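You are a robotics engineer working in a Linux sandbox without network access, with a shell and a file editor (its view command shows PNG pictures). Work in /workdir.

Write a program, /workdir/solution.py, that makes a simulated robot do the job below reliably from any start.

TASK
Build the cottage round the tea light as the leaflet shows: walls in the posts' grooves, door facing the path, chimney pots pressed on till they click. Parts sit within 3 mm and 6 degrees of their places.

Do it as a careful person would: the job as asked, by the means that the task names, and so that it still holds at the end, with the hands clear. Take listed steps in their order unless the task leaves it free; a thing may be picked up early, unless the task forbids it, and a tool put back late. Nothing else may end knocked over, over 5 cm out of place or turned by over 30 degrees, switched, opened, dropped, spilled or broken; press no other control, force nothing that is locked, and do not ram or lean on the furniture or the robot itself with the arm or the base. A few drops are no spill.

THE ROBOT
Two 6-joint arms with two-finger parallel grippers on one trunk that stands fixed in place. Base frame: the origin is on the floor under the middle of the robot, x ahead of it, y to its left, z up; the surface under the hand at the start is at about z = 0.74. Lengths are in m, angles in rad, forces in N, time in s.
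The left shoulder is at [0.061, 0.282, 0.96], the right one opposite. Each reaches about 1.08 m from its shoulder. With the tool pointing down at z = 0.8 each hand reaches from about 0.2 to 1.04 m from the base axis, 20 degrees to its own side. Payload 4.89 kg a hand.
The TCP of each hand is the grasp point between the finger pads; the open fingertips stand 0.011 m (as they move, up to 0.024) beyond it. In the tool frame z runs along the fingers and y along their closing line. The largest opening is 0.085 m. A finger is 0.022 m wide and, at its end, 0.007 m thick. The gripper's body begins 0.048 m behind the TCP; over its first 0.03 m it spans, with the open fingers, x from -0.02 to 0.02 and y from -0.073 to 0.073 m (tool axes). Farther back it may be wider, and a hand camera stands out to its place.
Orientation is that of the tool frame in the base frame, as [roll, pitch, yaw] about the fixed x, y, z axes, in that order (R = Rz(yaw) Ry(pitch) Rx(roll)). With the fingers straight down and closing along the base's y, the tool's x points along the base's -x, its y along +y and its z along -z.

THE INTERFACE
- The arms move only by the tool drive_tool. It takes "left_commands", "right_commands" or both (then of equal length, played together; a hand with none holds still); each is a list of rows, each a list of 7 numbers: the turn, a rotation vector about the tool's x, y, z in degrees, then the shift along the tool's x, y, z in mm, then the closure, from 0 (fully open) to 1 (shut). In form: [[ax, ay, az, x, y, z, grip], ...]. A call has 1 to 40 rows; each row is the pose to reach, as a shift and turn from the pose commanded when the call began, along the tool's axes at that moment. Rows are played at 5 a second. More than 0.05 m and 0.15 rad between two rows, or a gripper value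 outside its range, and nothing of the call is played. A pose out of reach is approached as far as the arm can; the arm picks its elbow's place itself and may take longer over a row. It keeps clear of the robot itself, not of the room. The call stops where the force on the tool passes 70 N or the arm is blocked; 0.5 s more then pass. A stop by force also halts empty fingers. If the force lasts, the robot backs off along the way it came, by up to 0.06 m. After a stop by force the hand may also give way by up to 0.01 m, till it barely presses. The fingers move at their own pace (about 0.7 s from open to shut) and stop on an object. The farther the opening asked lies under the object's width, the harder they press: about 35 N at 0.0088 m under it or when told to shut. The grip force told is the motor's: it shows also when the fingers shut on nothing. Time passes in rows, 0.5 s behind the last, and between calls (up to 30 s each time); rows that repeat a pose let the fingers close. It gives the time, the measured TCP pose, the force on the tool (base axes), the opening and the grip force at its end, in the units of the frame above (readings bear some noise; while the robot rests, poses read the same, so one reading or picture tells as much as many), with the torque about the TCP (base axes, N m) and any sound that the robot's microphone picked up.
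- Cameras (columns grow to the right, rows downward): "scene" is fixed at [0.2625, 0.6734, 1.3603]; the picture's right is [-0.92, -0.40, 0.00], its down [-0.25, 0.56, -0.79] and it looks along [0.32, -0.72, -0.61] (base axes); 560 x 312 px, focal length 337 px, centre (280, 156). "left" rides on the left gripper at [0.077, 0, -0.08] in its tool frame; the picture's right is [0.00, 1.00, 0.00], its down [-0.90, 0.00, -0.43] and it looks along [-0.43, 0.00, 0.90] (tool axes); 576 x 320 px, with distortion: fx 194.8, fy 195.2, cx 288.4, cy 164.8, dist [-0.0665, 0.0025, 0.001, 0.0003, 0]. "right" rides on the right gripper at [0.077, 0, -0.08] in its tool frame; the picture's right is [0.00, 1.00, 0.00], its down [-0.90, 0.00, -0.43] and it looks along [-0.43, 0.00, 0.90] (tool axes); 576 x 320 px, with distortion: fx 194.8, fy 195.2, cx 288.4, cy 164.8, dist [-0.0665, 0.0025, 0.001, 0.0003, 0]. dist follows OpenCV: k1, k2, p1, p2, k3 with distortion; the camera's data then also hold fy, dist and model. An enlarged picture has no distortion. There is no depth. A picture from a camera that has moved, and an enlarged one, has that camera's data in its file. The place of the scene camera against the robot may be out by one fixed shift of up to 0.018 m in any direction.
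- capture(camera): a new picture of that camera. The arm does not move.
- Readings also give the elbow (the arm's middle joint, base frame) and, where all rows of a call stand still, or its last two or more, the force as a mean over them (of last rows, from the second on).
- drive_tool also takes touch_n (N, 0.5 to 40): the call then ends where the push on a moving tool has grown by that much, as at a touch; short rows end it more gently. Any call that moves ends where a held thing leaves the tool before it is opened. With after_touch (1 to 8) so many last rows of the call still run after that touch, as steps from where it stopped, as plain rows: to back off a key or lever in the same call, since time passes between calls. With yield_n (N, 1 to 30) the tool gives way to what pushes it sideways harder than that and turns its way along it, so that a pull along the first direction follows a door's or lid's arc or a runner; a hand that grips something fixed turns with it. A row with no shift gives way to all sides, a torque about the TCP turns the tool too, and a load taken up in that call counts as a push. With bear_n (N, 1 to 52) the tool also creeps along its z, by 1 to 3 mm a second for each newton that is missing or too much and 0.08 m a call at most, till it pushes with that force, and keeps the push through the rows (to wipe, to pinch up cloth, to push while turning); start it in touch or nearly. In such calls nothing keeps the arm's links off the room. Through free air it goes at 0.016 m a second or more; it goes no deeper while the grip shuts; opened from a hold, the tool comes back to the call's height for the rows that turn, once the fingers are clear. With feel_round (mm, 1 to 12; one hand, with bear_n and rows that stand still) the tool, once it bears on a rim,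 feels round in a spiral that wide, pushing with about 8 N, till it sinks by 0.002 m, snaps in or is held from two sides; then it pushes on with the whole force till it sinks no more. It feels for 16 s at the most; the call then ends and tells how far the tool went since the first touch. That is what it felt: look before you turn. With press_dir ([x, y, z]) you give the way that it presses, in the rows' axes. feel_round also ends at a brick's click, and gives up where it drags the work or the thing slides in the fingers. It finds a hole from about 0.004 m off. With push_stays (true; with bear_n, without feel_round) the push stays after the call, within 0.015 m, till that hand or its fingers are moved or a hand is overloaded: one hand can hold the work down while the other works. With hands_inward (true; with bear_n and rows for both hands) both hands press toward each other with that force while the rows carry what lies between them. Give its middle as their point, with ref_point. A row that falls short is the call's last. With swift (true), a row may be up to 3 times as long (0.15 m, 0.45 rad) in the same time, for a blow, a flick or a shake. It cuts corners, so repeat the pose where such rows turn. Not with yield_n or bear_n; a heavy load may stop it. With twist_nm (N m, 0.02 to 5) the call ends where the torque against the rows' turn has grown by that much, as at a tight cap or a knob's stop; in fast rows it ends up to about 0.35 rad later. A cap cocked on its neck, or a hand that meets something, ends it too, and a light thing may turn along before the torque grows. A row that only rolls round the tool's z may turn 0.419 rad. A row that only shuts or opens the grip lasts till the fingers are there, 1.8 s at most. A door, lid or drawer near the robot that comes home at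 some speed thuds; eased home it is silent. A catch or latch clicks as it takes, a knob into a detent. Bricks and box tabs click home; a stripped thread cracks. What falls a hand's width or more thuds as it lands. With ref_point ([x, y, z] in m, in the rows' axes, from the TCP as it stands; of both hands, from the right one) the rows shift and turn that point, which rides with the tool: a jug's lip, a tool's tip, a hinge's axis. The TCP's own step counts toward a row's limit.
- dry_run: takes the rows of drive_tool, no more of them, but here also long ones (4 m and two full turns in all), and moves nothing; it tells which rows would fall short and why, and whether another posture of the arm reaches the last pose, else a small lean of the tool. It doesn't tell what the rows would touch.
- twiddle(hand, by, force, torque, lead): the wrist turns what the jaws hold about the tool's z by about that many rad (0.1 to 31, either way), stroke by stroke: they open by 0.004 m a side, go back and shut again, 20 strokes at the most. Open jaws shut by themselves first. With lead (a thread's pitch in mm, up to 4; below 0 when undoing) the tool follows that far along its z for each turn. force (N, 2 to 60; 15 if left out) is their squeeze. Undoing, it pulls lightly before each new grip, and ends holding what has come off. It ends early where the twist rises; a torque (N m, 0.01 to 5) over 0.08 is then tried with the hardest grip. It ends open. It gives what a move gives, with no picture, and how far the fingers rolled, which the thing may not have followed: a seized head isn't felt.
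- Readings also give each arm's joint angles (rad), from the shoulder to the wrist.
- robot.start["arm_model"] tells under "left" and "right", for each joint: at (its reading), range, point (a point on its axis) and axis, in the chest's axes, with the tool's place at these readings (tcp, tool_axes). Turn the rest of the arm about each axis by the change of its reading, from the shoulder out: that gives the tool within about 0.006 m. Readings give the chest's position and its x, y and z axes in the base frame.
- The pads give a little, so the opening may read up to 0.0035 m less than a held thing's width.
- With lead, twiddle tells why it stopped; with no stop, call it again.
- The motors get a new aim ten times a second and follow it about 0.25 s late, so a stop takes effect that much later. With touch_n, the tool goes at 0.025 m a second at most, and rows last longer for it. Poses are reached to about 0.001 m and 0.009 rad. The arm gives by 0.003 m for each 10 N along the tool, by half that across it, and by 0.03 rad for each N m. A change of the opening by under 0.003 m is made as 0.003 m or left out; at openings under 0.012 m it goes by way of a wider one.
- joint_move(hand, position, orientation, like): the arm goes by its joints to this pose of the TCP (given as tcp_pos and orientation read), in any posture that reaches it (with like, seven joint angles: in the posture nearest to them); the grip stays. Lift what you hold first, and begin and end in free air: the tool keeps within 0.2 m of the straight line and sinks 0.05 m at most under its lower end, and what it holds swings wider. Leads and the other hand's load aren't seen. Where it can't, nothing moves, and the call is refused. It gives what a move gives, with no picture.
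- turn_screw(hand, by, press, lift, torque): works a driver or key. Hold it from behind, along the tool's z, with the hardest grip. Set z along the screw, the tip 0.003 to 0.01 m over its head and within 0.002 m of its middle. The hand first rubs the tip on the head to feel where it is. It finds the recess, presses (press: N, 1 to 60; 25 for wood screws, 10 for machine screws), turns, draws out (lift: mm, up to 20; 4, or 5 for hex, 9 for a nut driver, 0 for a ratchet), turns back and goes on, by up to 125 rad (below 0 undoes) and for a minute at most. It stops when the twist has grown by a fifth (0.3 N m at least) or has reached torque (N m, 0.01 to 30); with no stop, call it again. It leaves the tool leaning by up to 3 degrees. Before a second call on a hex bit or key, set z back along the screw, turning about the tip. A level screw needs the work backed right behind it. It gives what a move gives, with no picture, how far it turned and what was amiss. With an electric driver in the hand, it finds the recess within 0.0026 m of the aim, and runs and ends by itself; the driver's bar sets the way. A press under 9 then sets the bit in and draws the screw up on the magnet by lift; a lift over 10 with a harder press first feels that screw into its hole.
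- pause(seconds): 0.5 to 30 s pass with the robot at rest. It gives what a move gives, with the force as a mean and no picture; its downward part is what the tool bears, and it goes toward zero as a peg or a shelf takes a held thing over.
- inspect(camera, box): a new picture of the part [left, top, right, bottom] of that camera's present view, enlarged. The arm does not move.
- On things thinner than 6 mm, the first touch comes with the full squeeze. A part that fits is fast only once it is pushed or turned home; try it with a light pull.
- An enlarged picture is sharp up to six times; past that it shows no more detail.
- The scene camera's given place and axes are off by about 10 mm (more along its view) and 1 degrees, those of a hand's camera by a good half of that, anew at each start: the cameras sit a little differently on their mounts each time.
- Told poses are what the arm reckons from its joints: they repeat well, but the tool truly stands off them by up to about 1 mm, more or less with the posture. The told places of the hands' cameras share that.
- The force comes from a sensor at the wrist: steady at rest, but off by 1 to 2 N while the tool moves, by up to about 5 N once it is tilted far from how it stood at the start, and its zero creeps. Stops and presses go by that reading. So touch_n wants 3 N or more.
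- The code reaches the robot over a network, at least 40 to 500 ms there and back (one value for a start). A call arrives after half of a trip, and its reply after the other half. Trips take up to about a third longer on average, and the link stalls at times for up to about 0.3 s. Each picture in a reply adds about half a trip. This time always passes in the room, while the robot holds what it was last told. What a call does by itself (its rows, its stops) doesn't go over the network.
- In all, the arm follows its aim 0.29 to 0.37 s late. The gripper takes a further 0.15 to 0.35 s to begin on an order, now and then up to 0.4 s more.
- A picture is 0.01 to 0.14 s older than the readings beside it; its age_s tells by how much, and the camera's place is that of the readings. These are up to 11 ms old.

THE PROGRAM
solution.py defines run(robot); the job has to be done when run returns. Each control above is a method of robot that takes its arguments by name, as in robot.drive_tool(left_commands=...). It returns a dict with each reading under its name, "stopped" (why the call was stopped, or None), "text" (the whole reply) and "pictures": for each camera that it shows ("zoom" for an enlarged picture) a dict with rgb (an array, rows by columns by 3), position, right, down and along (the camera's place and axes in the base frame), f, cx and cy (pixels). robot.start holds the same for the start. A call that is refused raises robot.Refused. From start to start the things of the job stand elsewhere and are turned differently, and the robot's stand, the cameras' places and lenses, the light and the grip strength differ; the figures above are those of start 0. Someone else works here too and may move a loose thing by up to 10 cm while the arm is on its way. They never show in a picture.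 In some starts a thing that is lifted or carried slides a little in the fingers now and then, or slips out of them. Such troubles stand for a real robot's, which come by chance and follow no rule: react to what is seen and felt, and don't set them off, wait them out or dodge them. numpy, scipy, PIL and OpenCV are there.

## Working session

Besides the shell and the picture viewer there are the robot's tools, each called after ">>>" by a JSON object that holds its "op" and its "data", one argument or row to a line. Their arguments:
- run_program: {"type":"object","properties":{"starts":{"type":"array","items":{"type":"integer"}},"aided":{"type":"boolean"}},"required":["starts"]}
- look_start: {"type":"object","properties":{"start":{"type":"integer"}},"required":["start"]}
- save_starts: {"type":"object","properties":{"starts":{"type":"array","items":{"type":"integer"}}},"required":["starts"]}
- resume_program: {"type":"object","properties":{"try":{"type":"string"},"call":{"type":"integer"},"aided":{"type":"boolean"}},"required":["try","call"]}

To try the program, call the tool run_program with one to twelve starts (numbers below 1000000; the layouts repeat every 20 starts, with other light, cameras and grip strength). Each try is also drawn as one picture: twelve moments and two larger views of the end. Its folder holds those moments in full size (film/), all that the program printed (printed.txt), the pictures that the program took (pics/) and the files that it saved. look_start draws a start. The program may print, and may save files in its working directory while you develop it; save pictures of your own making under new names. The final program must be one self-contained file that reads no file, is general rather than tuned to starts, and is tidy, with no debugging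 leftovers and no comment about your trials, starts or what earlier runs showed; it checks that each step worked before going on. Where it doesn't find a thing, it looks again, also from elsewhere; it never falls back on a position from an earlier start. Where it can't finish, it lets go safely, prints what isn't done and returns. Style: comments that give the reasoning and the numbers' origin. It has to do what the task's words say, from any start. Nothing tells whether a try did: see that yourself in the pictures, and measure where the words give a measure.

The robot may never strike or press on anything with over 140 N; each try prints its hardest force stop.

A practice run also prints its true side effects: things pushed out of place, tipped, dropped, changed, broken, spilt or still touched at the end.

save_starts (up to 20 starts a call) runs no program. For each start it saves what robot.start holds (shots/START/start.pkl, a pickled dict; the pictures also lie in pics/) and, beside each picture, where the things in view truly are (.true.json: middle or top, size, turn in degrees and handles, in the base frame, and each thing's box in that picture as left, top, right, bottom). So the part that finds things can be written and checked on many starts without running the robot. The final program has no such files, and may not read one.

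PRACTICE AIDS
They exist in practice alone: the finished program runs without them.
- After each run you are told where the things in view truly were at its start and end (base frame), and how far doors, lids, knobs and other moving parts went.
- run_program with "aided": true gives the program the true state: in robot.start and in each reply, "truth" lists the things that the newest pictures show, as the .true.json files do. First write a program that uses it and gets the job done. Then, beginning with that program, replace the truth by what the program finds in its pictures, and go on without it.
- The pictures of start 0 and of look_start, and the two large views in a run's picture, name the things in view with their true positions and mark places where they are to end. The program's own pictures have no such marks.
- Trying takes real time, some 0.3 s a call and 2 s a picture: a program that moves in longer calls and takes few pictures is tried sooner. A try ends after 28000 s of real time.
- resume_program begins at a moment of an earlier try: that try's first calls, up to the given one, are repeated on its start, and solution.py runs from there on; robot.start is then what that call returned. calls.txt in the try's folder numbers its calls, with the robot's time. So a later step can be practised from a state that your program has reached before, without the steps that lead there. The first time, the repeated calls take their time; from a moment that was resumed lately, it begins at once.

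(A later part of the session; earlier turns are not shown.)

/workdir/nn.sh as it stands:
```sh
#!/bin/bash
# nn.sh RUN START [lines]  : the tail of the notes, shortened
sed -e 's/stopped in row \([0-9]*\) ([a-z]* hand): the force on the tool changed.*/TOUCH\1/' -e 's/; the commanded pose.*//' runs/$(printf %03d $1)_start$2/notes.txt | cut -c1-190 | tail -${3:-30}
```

```bash
cd /workdir; cat src/g_search.py src/h_grasp.py
```

```text
# ---------------------------------------------------------------- finding the base and the parts

SURE = 0.6  # share of a part's edges that a true fit finds; false ones stay under a half


def find_base(room):
    """Looks for the base from above, and sets the work frame roughly on it."""
    table_z = 0.74  # given; the pictures then correct it
    arm, base = room.right, None

    def overhead(arm, x, y):
        high = lifted(arm.aim, max(0.0, table_z + 0.38 - arm.aim[2, 3]))
        goal = shift(x, y, table_z + 0.38) @ DOWN
        arm.drive(blend(arm.aim, high, 0, ROW, TURN_ROW) + blend(high, goal, 0, ROW, TURN_ROW) + [goal])

    overhead(room.left, 0.45, 0.45)
    for x, y in ((0.62, -0.12), (0.5, -0.05), (0.72, -0.1), (0.55, -0.35), (0.6, 0.12)):
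        overhead(arm, x, y)
        base = spot_base(arm.look([(x, y, table_z)], margin=1.0), table_z)
        if base is not None:
            break
    else:
        raise Stuck("the cottage's base is nowhere to be seen")
    room.left.frame = room.right.frame = inverse(base)


def measure_base(room, arm):
    """Calibrates an arm on the base. Views with the hand turned and pitched pin down the mount."""
    for extra in (0, 20, -20):
        views = []
        try:
            for yaw, lean, pitch in ((0, 42, -25), (70, 15, 0), (0, 15, 20), (-80, 15, 0)):
                room.travel(arm, view_pose(arm, np.zeros(3), yaw * arm.sign + extra, lean, 0.26, pitch))
                views.append(arm.look(BASE.corners, 25 * MM))
            return calibrate(views)
        except Trouble as trouble:
            print(f"{trouble}; looking from elsewhere")
    raise Stuck("the base could not be measured")


def corners_of(shape, poses):
    return np.vstack([carry(t, shape.corners) for t in poses])


def find_posts(room, arm):
    """Reads from the grooves in their tops how the posts in the rack are turned."""
    places = [pose(at=np.array(p) * MM) for p in RACK]
    others = [(POST, t) for t in places]
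    for pair in (places[:2], places[2:]):
        tops = [carry(t, (0, 0, POST_HIGH * MM)) for t in pair]
        view = room.observe(arm, tops, 8, 0.17, margin=30 * MM)
        for t in pair:
            near = room.things() + [other for other in others if other[1] is not t]
            fits = [fit_pose([view], POST, t @ turn("z", yaw), [1, 1, 0.5, 0, 0, 2], near)
                    for yaw in (0, 90, 180, 270)]
            best = max(fits, key=merit)
            note("post", best.pose, [round(merit(f)) for f in fits], best.support)
            room.parts.append(Part(CORNER_POST, best.pose if best.support > SURE else None))


def find_walls(room, arm):
    """Tells the walls in the slots apart by their length and by the door's or window's outline."""
    places = [pose(at=np.array(p) * MM) @ turn("z", 90) for p in SLOTS]
    found = []
    for pair in (places[:2], places[2:]):
        points = corners_of(PLAIN, pair)
        room.travel(arm, view_pose(arm, points.mean(0), 0, 32, 0.26))
        view = arm.look(points)
        for t in pair:
            near = FIXED + [(PLAIN, other) for other in places if other is not t]
            fits = {kind: fit_pose([view], kind.shape, t, [3, 0.7, 0.5, 1, 0, 1], near) for kind in WALLS}
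            kind = max(WALLS, key=lambda k: merit(fits[k]))
            note("wall", kind.name, fits[kind].pose, [round(merit(f)) for f in fits.values()], fits[kind].support)
            if fits[kind].support > SURE:
                found.append(Part(kind, fits[kind].pose))
    for kind in (PLAIN_WALL, WINDOW_WALL, WINDOW_WALL, DOOR_WALL):
        part = next((p for p in found if p.kind is kind and p not in room.parts), None)
        room.parts.append(part or Part(kind))


def alike(kind, a, b):
    """Whether two poses of a part are turned much the same, as far as one can tell."""
    flips = [np.eye(4), OVER] if kind in (PLAIN_WALL, WINDOW_WALL) else [np.eye(4)]
    return any(np.linalg.norm(vector_of(inverse(a) @ b @ flip @ turn("z", spin))) < 0.3
               for flip in flips for spin in kind.spins)


def supported(kind, t, known):
    """Whether a part can rest so: it touches something, and is not sunk into the table."""
    table = [(TABLE, HERE)]
    return (kind.shape.clearance(t, table, 0.0) > -2.5 * MM
            and kind.shape.clearance(t, table + known, 3 * MM) < 3 * MM)


def sunk(kind, t, known):
    """Whether a part would lie inside the base or another part. Only an upright one fits into them."""
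    return tilt(t) > 15 and kind.shape.clearance(t, movable(known) + [(PLATE, HERE)], 0.0) < -3 * MM


def study(room, arm, part, point, guesses=()):
    """Looks closely at a point from two sides or more; True if the part is there."""
    kind = part.kind
    reach = kind.shape.radius + 12 * MM
    points = point + 0.5 * kind.paint.radius * np.vstack([np.eye(3)[:2], -np.eye(3)[:2]])
    known, views, guesses = room.things(part), [], list(guesses)
    for left, lean in reversed(list(enumerate((25, 45, 38, 38, 10)))):
        views.append(room.observe(arm, points, lean, 0.19 + 0.7 * reach, views, [part], reach))
        if len(views) == 1:
            continue
        fits = [f for f in read_pose(kind, views, point, known, guesses) if supported(kind, f.pose, known)]
        # Where its ends are hidden, a part fits turned the wrong way as well as the right one.
        fits = [f for f in fits if f.support > SURE and not sunk(kind, f.pose, known)] or fits
        if not fits or fits[0].support < 0.45 or not painted(kind, views, fits[0].pose, known):
            if len(views) > 2 or not any(sightings(views, paint, known, point) for paint in kind.paints):
                return False
            continue
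        best = fits[0]
        rivals = [f for f in fits if not alike(kind, f.pose, best.pose)]
        lead = merit(best) - merit(rivals[0]) if rivals else np.inf
        note("study", kind.name, best.pose, best.support, round(merit(best)), lead)
        # The fewer views are left to take, the less is asked of the fit.
        if best.support > SURE + 0.04 * left and lead > min(4, 0.1 * merit(best)) * left:
            if part.last is not None:
                # A wall that looks the same either way up stands on its foot or has toppled from it.
                equals = [f for f in fits if f not in rivals and merit(f) > 0.7 * merit(best)]
                best = min(equals, key=lambda f: (tilt(f.pose) > 110,
                                                  np.linalg.norm(f.pose[:2, 3] - part.last[:2]) // 0.02))
            part.pose = settled(kind, views, best, known).pose
            return True
        guesses = [best.pose]
    return False


def clues(room, view, part, middle):
    """The points where the part may be, to judge by one picture, each with guesses of its pose."""
    kind, known = part.kind, room.things()
    # In a holder or in its seat the part's paint can't be told from what is round it.
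    for t in (part.was, part.seat):
        if t is not None and view.inside(view.project(carry(t, kind.paint.middle)), 20):
            seen = fit_pose([view], kind.shape, t, [2, 2, 1, 2, 2, 0 if kind.round else 3], known)
            if seen.support > SURE - 0.1 and painted(kind, [view], seen.pose, known):
                yield carry(t, kind.paint.middle), [seen.pose]
    # Only a part that has been handled can have rolled onto its plainest paint.
    for paint in kind.paints[:1] if part.seat is None else kind.paints:
        for patch in patches(view, paint, known, middle)[0][:4]:
            point = view.at_height(centroid(patch), BOARD_Z * MM + min(paint.middle[2], 0.025))
            whole = view.inside(np.argwhere(patch)[:, ::-1], 2).all() or paint.radius > 0.04
            if whole and abs(point[1]) < 0.5 and -0.42 < point[0] < 0.2:
                yield point, []


# Patches of the table that the camera takes in one by one: middle (mm) and the yaw to look along.
STATIONS = [((-150, -270), 0), ((40, -270), 0), ((-150, 230), 0), ((40, 230), 0),
            ((-40, 0), 60), ((-40, 0), -60), ((-40, -330), -60), ((-40, -330), 60),
            ((-40, 300), 60), ((-40, 300), -60), ((-330, -250), 0), ((-330, 250), 0)]
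# The cottage hides what lies close to it, so it is also looked at from all sides.
ROUND_HOUSE = [((70, -50), 90), ((70, 50), -90), ((100, -20), 135), ((100, 20), -135), ((-30, 0), 0)]
BOTH_ARMS = 0.17  # this far to either side of the base, each camera can look closely


def search(room, wanted):
    """Looks over the table till all the wanted parts are found, first where they were last."""
    def placed(stations, lean, swing=0):
        return [(np.array([*xy, BOARD_Z]) * MM, yaw + swing, lean) for xy, yaw in stations]

    stations = placed(STATIONS, 12) + placed(ROUND_HOUSE, 35)
    near = wanted[0].last
    if near is not None:
        near = np.r_[near[:2], ground(near)]
        stations = ([(near, yaw, lean) for yaw, lean in ((0, 12), (75, 12), (-60, 40), (60, 40))]
                    + sorted(stations, key=lambda s: np.linalg.norm(s[0] - near)))
    # Then all once more, at another slant: a gleam or a shadow may have hidden the part.
    for middle, yaw, lean in stations + placed(STATIONS, 35, 30):
        arm = room.nearest_arm(middle)
        if lean > 30 and abs(middle[1]) < BOTH_ARMS:
            arm = arm.twin  # what one camera bleaches, the other may show
        t = view_pose(arm, middle, yaw, lean, 0.38)
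        if t is None or not room.in_open(arm, t, 3 * MARGIN, room.things(), vantage(arm.twin)):
            continue
        try:
            room.travel(arm, t)
        except Trouble as trouble:
            print(f"{trouble}; looking elsewhere")
            continue
        view = arm.look(middle, 0.165)
        for part in wanted:
            for point, guesses in clues(room, view, part, middle) if part.pose is None else ():
                try:
                    closer = arm if lean > 30 and abs(point[1]) < BOTH_ARMS else room.nearest_arm(point)
                    if study(room, closer, part, point, guesses):
                        break
                except Trouble as trouble:
                    print(f"{trouble}; looking elsewhere")
        if all(part.pose is not None for part in wanted):
            return True
    return False


# ---------------------------------------------------------------- choosing a grasp

SNUG = 1.1 * MM  # least room for the fingertips over the ground and round the part
LET_GO = 10 * MM  # how much wider than the part the fingers open to leave it
HOVER = 11 * MM  # how far over its place a part is held to be lined up
RETREAT = 45 * MM
# Free places on the board (mm) where a part can be put down to be gripped anew.
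SPOTS = [(x, y) for y in (-240, 280, -320, 330) for x in (-60, 10, -105, 80, 112)]


class Grasp:
    """Which arm takes a part how.

    grip is the part's pose in the tool frame; start and seat are the part's poses, turned about
    its axis to suit that grip; short is how far over the seat the fingers have to let go.
    """

    def __init__(self, arm, grip, width, opening, start, seat, short, cost):
        self.arm, self.grip, self.width, self.opening = arm, grip, width, opening
        self.start, self.seat, self.short, self.cost = start, seat, short, cost
        self.tool = start @ inverse(grip)
        self.lift = None  # the first move with the part in hand

    def turned_like(self, arm, t):
        """How often, in taking and in placing, this grasp has that arm's hand turned much as t."""
        return (arm is self.arm) * sum(np.abs((at @ inverse(self.grip) - t)[:3, :3]).max() < 0.3
                                       for at in (self.start, self.seat))


def way_up(t):
    """The steepest direction in which open fingers at t slide off what is between them."""
    return unit(UP - t[:3, 1] * t[2, 1])


def approach_height(kind, start, t, opening):
    """How far over t the fingertips are well clear of the part's top."""
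    return (carry(start, kind.shape.corners)[:, 2].max() + 12 * MM
            - carry(t, hand_shape(opening, True).corners)[:, 2].min())


def strain(arm, t):
    """How awkward the tool pose t is for the arm; None if it won't do at all."""
    posture = t[2, 2] < -0.34 and abs(t[2, 1]) < 0.75 and arm.posture(t)  # 70 and 49 degrees
    if not posture:
        return None
    return (angle_between(t[:3, 2], -UP) / 25) ** 2 + 0.6 * (posture[1] / 120) ** 2 + 12 * abs(t[2, 1])


def crowding(room, arm, kind, at, t, gaps, height, things):
    """How tight it is for the hand at t, and on its way up, beside the part at at.

    An arm that has to stretch counts as tight too. The hand comes down by feel, so at a pinch the
    fingertips may go right to the ground. None if it is too tight.
    """
    rival, least, low = vantage(arm.twin), 8 * MM, SNUG
    stops = [(t, gaps[0])] + [(pose(at=way_up(t) * h) @ t, gaps[1])
                              for h in np.linspace(0, height, 2 + int(height / 0.02))]
    for here, gap in stops:
        low = room.leeway(arm, here, gap, LOW, low, rival=rival)
        if (low < -0.5 * MM
                or hand_shape(max(gap, gaps[0] + 4 * MM)).clearance(here, [(kind.shape, at)], SNUG) < SNUG):
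            return None
        least = room.leeway(arm, here, gap, movable(things), least, rival=rival, table=False)
        if least < 2 * MM:
            return None
    bend, roll, _ = arm.posture(stops[-1][0])
    if bend < 0.3 or abs(roll) > 162:
        return None
    return 4 * (1 - least / (8 * MM)) ** 2 + 8 * max(0, 0.6 - bend) + 10 * (SNUG - low) / MM


def grasps(room, kind, start, seats, things, tried=()):
    """The ways to take a part at start and put it on one of the seats, the easiest first.

    Grasps like those that were tried in vain count as less easy.
    """
    starts = [levelled(kind, start) @ turn("z", spin) for spin in kind.spins]
    ends = [seat @ turn("z", spin) for seat in seats for spin in kind.spins]
    swings = 3 - np.einsum("aij,bij->ab", np.array(starts)[:, :3, :3], np.array(ends)[:, :3, :3])

    def strains(arm, hand, poses):
        return [(i, cost + 0.7 * sum(old.turned_like(arm, t @ hand) for old in tried))
                for i, t in enumerate(poses) if (cost := strain(arm, t @ hand)) is not None]

    ways, options = [], []
    for arm, (hand, width, fee) in itertools.product(room.arms, kind.holds):
        # The farther an arm reaches across the robot's middle, the nearer it comes to the other.
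        fee += np.clip(-arm.sign * (inverse(arm.frame) @ start)[1, 3] / 0.15, 0, None) ** 2
        fee += arm is not room.nearest_arm(start[:3, 3])
        places = strains(arm, hand, ends)
        for i, a in strains(arm, hand, starts) if places else ():
            options += [(fee + a + b + 0.2 * swings[i, j], False, len(ways), i, j) for j, b in places]
        ways.append((arm, hand, width))

    @functools.cache
    def at_pick(way, i):
        arm, hand, width = ways[way]
        t, found = starts[i] @ hand, []
        for extra, fee in ((22 * MM, 0.0), (11 * MM, 1.0), (6 * MM, 2.5)):
            opening = min(width + extra, WIDEST)
            cost = crowding(room, arm, kind, starts[i], t, (width, opening),
                            approach_height(kind, starts[i], t, opening), things)
            if cost is not None:
                found.append((cost + fee + 0.1 * max(0, width - 0.07) / MM, opening))
                if cost < 1:
                    break
        return min(found, default=None)

    @functools.cache
    def at_place(way, j):
        arm, hand, width = ways[way]
        # Fingers on a wall's edges can't follow it between the posts; it slides the rest alone.
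        for short in (0.0, 0.022, 0.028, 0.034) if kind in WALLS else (0.0,):
            end = lifted(ends[j], short)
            cost = crowding(room, arm, kind, end, end @ hand, (width, min(width + LET_GO, WIDEST)),
                            max(RETREAT, kind.entry + HOVER - short), things)
            if cost is not None and (cost < 1.5 or not short or short > 0.03):
                return cost + 40 * short, short
        return None

    # Crowding is slow to work out, so it is added only to the options that come to the top.
    heapq.heapify(options)
    while options:
        cost, added, way, i, j = heapq.heappop(options)
        if at_pick(way, i) and at_place(way, j):
            arm, hand, width = ways[way]
            (tight, opening), (tighter, short) = at_pick(way, i), at_place(way, j)
            if added:
                yield Grasp(arm, inverse(hand), width, opening, starts[i], ends[j], short, cost)
            else:
                heapq.heappush(options, (cost + tight + tighter, True, way, i, j))


def slides(shape, t, move, things):
    """Whether a part at t can go straight by the vector move, and not run into any of the things."""
    steps = [pose(at=move * k) @ t for k in np.linspace(1, 0, int(np.linalg.norm(move) / (5 * MM)), False)]
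    for thing in things:
        floor = shape.clearance(t, [thing], 2 * MM) - 1.5 * MM  # what it touches, it may scrape along
        if any(shape.clearance(step, [thing], floor) < floor for step in steps):
            return False
    return True


def lifts(room, kind, grasp, things):
    """First moves that take the part clear: straight up or, under an overhang, aslant."""
    slants = [turn("z", bearing)[:3, 0] * 35 * MM + UP * high * MM
              for high in (25, 6) for bearing in range(0, 360, 45)]
    for lift in [UP * 25 * MM] + slants:
        if slides(kind.shape, grasp.start, lift, things) and all(
                room.leeway(grasp.arm, pose(at=lift * k) @ grasp.tool, grasp.width, things, SNUG,
                            rival=vantage(grasp.arm.twin)) >= SNUG for k in (0.33, 0.67, 1)):
            yield lift


def choose_grasp(room, kind, start, seats, things, tried=()):
    """The easiest grasp with clear ways to the part and on to the seat, or None."""
    def way(arm, a, b, gap, held, obstacles):
        idle = arm.twin.stand_in(vantage(arm.twin), WIDEST)
        return room.route(arm.stand_in(a, gap, held, idle), b, MARGIN + 1 * MM, obstacles)

    blocked = []
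    for grasp in grasps(room, kind, start, seats, things, tried):
        arm, t, hand = grasp.arm, grasp.tool, inverse(grasp.grip)
        if any(old.turned_like(arm, t) and old.turned_like(arm, grasp.seat @ hand) for old in blocked):
            continue
        above = pose(at=way_up(t) * approach_height(kind, grasp.start, t, grasp.opening)) @ t
        if way(arm, vantage(arm), above, grasp.opening, None, things + [(kind.shape, start)]):
            for grasp.lift in itertools.islice(lifts(room, kind, grasp, things), 4):
                if way(arm, pose(at=grasp.lift) @ t, lifted(grasp.seat, kind.entry + HOVER) @ hand,
                       grasp.width, (Part(kind), grasp.grip), things):
                    return grasp
        blocked.append(grasp)
        if len(blocked) == 8:
            break
    return None


def free_spots(kind, things):
    """The places on the board that have most room round them and are easy to reach, best first."""
    ball = Shape([drum((kind.shape.radius / MM, 1), (kind.shape.radius / MM, 40))])
    spots = [np.array([*xy, BOARD_Z]) * MM for xy in SPOTS]
    rooms = [ball.clearance(pose(at=spot), things, 0.05) for spot in spots]
    return [spots[i] for i in np.argsort(-np.round(rooms, 3), kind="stable") if rooms[i] > 3 * MM]


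def resting(kind, t, spot):
    """The pose t, moved without a turn so that the part rests on the spot."""
    t = pose(at=spot - carry(t, kind.shape.middle)) @ t
    return lifted(t, spot[2] - carry(t, kind.shape.corners)[:, 2].min())


def choose_staging(room, part, seats, later):
    """A grasp that lays the part on a free spot, from where it can go on to a seat; or None.

    later are the things that will stand round it by then.
    """
    kind, things, near = part.kind, room.things(part), room.nearest_arm(part.middle)
    lies = [turn("z", yaw) @ pose(rot_onto(up, UP)) for up in kind.ups
            for yaw in ([0] if kind.round and abs(up[2]) == 1 else SQUARE)]
    spots = sorted(free_spots(kind, things + later), key=lambda spot: room.nearest_arm(spot) is not near)
    for spot in spots[:4]:
        options = []
        for rest in (resting(kind, t, spot) for t in lies):
            there = next(grasps(room, kind, part.pose, [rest], things, part.tried), None)
            onward = there and next(grasps(room, kind, rest, seats, later), None)
            if onward:
                options.append((there.cost + onward.cost, rest))
        for _, rest in sorted(options, key=lambda option: option[0])[:4]:
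            grasp = choose_grasp(room, kind, part.pose, [rest], things, part.tried)
            if grasp and choose_grasp(room, kind, rest, seats, later):
                return grasp
    return None


def choose_shove(room, part):
    """(arm, tool pose to begin at, push) that slides a part into the open with shut fingers; or None.

    The hand comes and goes along its own axis, so that it can lean in under the eaves. Pushes that
    were blocked before, or that undo an earlier one, count as less good.
    """
    shape, itself, things, fingers = part.kind.shape, bodies([part]), room.things(part), hand_shape(0.0)
    loose, middle, heights = movable(things), part.middle, carry(part.pose, shape.corners)[:, 2]
    if tilt(part.pose) < 20 and shape.clearance(part.pose, LOW, 0.0) < -4 * MM:
        return None  # it stands in a socket or a slot

    @functools.cache
    def behind(bearing, yaw, pitch, aside):
        """The tool poses from which the fingers would push the part that way, the lowest first."""
        ahead, down, found = turn("z", bearing), turn("z", bearing + yaw) @ turn("y", pitch) @ DOWN, []
        for z in np.arange(heights.max() - 1.5 * MM, heights.min() + 1.2 * MM, -3 * MM)[::-1][:6]:
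            t = pose(at=np.r_[middle[:2], z] + ahead[:3, 1] * aside - lowest_point(down, 0.0)) @ down
            if fingers.clearance(t, itself, 0.0) > -2 * MM:
                break
            while (gap := fingers.clearance(t, itself, 3 * MM)) < 3 * MM:
                t = pose(at=ahead[:3, 0] * (gap - 4 * MM)) @ t
            if fingers.clearance(t @ shift(z=-0.02), itself, SNUG) >= SNUG:
                found.append(t)
        return found

    def room_at(arm, t, gap):
        rival = vantage(arm.twin)
        return (room.leeway(arm, t, 0.0, LOW, SNUG, rival=rival) >= SNUG
                and room.leeway(arm, t, 0.0, loose, gap, rival=rival, table=False) >= gap)

    options, axis = [], part.pose[:3, 2 if 45 < tilt(part.pose) < 135 else 0]
    for slant, length in itertools.product(ALL_ROUND, (45 * MM, 80 * MM, 120 * MM)):
        bearing = slant + np.degrees(np.arctan2(axis[1], axis[0]))
        push = turn("z", bearing)[:3, 0] * length
        if slides(shape, part.pose, push, things):
            end = pose(at=push) @ part.pose
            gain = shape.clearance(end, loose, 0.06) + shape.clearance(end, LOW, 0.02) - 0.2 * length
            gain -= 0.015 * (slant % 90 > 0)  # pushed aslant, a part swings round
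            gain -= 0.03 * (ground(middle + 1.5 * push) < BOARD_Z * MM)
            gain -= 0.03 * sum(unit(push) @ unit(old) > 0.5 for old in part.barred)
            for arm, yaw, pitch in itertools.product(room.arms, SQUARE, (0, 25, -25, 40, -40)):
                cost = strain(arm, pose(at=middle) @ turn("z", bearing + yaw) @ turn("y", pitch) @ DOWN)
                if cost is not None:
                    cost += 2 * (arm is not room.nearest_arm(middle)) - gain / (10 * MM)
                    options += [(cost + fee + abs(aside) / 3, arm, push, gap, (bearing, yaw, pitch, aside * MM))
                                for gap, fee in ((6 * MM, 0), (3 * MM, 3))
                                for aside in ((0, 5, -5) if yaw % 180 else (0,))]

    for _, arm, push, gap, way in sorted(options, key=lambda option: option[0]):
        for t in behind(*way):
            if all(room_at(arm, pose(at=push * k) @ t @ shift(z=-back), gap)
                   for back in (0, 0.025, 0.05) for k in (0, 1, 0.5, 0.25, 0.75)):
                return arm, t, push
    return None
```

```bash
cd /workdir; ./nn.sh 23 107 3000 | grep -n -B10 -A10 "no clear way" | cut -c1-170; echo; ./nn.sh 23 103 3000 | grep -n -B16 -A14 "post was not seen" | cut -c1-150
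```

```text
180-[308 554s] anchor [0.64, 0.45, -0.8]m
181-[308 554s] anchor [-1.24, 0.11, 0.42]m
182-[308 554s] in hand [-0.16, -0.94, 0.59]m [0.13, 0.3, -0.03] 0.62
183-[313 562s] lined up [-0.58, 0.31, 13.04]m [0.58, -0.09, 0.06]
184-[314 564s] sink 7.0m 9.4m [1.6, 0.1, 3.3] [-0.01, 0.03, 0.03] None
185-[315 565s] sink 4.0m 9.0m [0.2, -0.5, 10.1] [0.02, -0.04, 0.0] None
186-[316 567s] sink -3.0m 5.7m [0.3, -0.1, 0.0] [0.01, 0.09, 0.04] TOUCH5
187-[319 568s] anchor [-0.04, 0.48, -1.01]m
188-[319 568s] anchor [-1.06, -0.19, 0.31]m
189-[319 568s] in hand [3.17, -0.69, -0.87]m [-1.16, -20.29, 0.1] 0.61
190:[319 568s] PRINT no clear way for the right hand; trying again
191-[327 584s] base [-0.43, 0.87, -0.19]m -0.17 0.97
192-[329 588s] painted chimney pot 0.71
193-[333 596s] painted chimney pot 0.61
194-[333 596s] study chimney pot <[83.9, -239.4, -14.6] yaw -1.6 tilt 0.2> 0.83 92 inf
195-[336 602s] anchor [-1.02, 1.79, 2.48]m
196-[336 602s] anchor [-0.72, -0.58, 0.58]m
197-[336 602s] sits roof [-0.38, 0.18, 0.63]m [-0.14, 0.03, 0.0] 0.75 [122]
198-[336 602s] grasp chimney pot right 1.85 40.0m 0.0m [3.47, -13.71, 28.26] [3.67, -13.68, 29.85]
199-[339 610s] last look chimney pot [0.06, -0.15, -0.14, 4.47, -5.73, -0.0]m 0.75
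200-[342 615s] gripped 17.6m 18.0m [0.25, -0.24, -0.82]m [0.8, -0.2, 0.1]

232-[454 1015s] anchor [0.53, -0.28, 0.18]m
233-[454 1015s] anchor [1.24, 1.14, -0.45]m
234-[454 1015s] in hand [-0.53, 2.32, -0.39]m [-0.05, 0.06, 0.05] 0.82
235-[457 1018s] lined up [-0.12, 1.05, 3.81]m [0.02, -0.12, 0.04]
236-[458 1021s] sink 7.0m 8.9m [-1.0, 0.4, 5.2] [-0.29, -0.02, -0.05] None
237-[459 1022s] sink 4.0m 7.9m [-1.4, 0.49, 0.7] [-0.31, -0.07, -0.13] TOUCH1
238-[462 1023s] anchor [0.95, -1.3, 0.21]m
239-[462 1023s] anchor [1.51, 0.76, -0.19]m
240-[462 1023s] in hand [-0.35, 2.3, -0.15]m [-0.07, -0.02, 0.13] 0.83
241-[464 1026s] lined up [-0.27, -0.85, 2.05]m [-0.16, 0.19, 0.03]
242-[465 1028s] sink 7.0m 7.3m [-0.61, 2.2, 2.0] [-0.28, -0.05, -0.04] None
243-[466 1029s] sink 4.0m 2.8m [-1.01, 1.5, 1.8] [-0.29, -0.07, -0.1] None
244-[467 1031s] sink -3.0m 0.8m [-0.01, 1.7, 2.5] [-0.22, 0.0, -0.02] TOUCH6
245-[471 1034s] anchor [0.83, -0.09, 0.15]m
246-[471 1034s] anchor [1.67, 0.36, -0.64]m
247-[471 1034s] sits post [-0.27, -0.23, 0.71]m [0.13, 0.09, 0.28] 0.85 [125, 81, -23, 21, 107]
248:[471 1034s] PRINT a post was not seen standing in its socket; trying again
249-[475 1040s] base [-1.43, -0.58, 0.43]m -0.23 0.95
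250-[477 1044s] painted window wall 1.00
251-[481 1050s] painted window wall 0.97
252-[481 1050s] study window wall <[-59.3, -201.0, -12.5] yaw -0.1 tilt 90.3> 0.87 124 inf
253-[484 1060s] post <[64.6, 45.6, 0.0] yaw 179.1 tilt 0.0> 0.85
254-[484 1060s] post <[64.0, -45.8, 0.0] yaw 90.3 tilt 0.0> 0.91
255-[484 1060s] post <[-12.0, 46.2, 0.0] yaw -90.5 tilt 0.0> 0.83
256-[484 1060s] post <[-12.4, -46.1, 0.0] yaw -0.9 tilt 0.0> 0.86
257-[484 1060s] grasp window wall right 12.20 85.0m 28.0m [35.23, 35.14, -85.06] [35.29, -35.11, 85.21]
258-[489 1072s] last look window wall [0.34, 0.48, 0.27, -1.68, 3.71, 1.07]m 0.95
259-[492 1076s] gripped 66.4m 66.0m [0.5, 0.15, -1.7]m [-1.5, -0.01, 4.7]
260-[497 1085s] anchor [0.76, -0.79, -0.51]m
261-[497 1085s] anchor [1.48, 0.96, -0.87]m
262-[497 1085s] in hand [-0.12, 1.43, -0.05]m [0.73, 0.14, -0.74] 0.81
```

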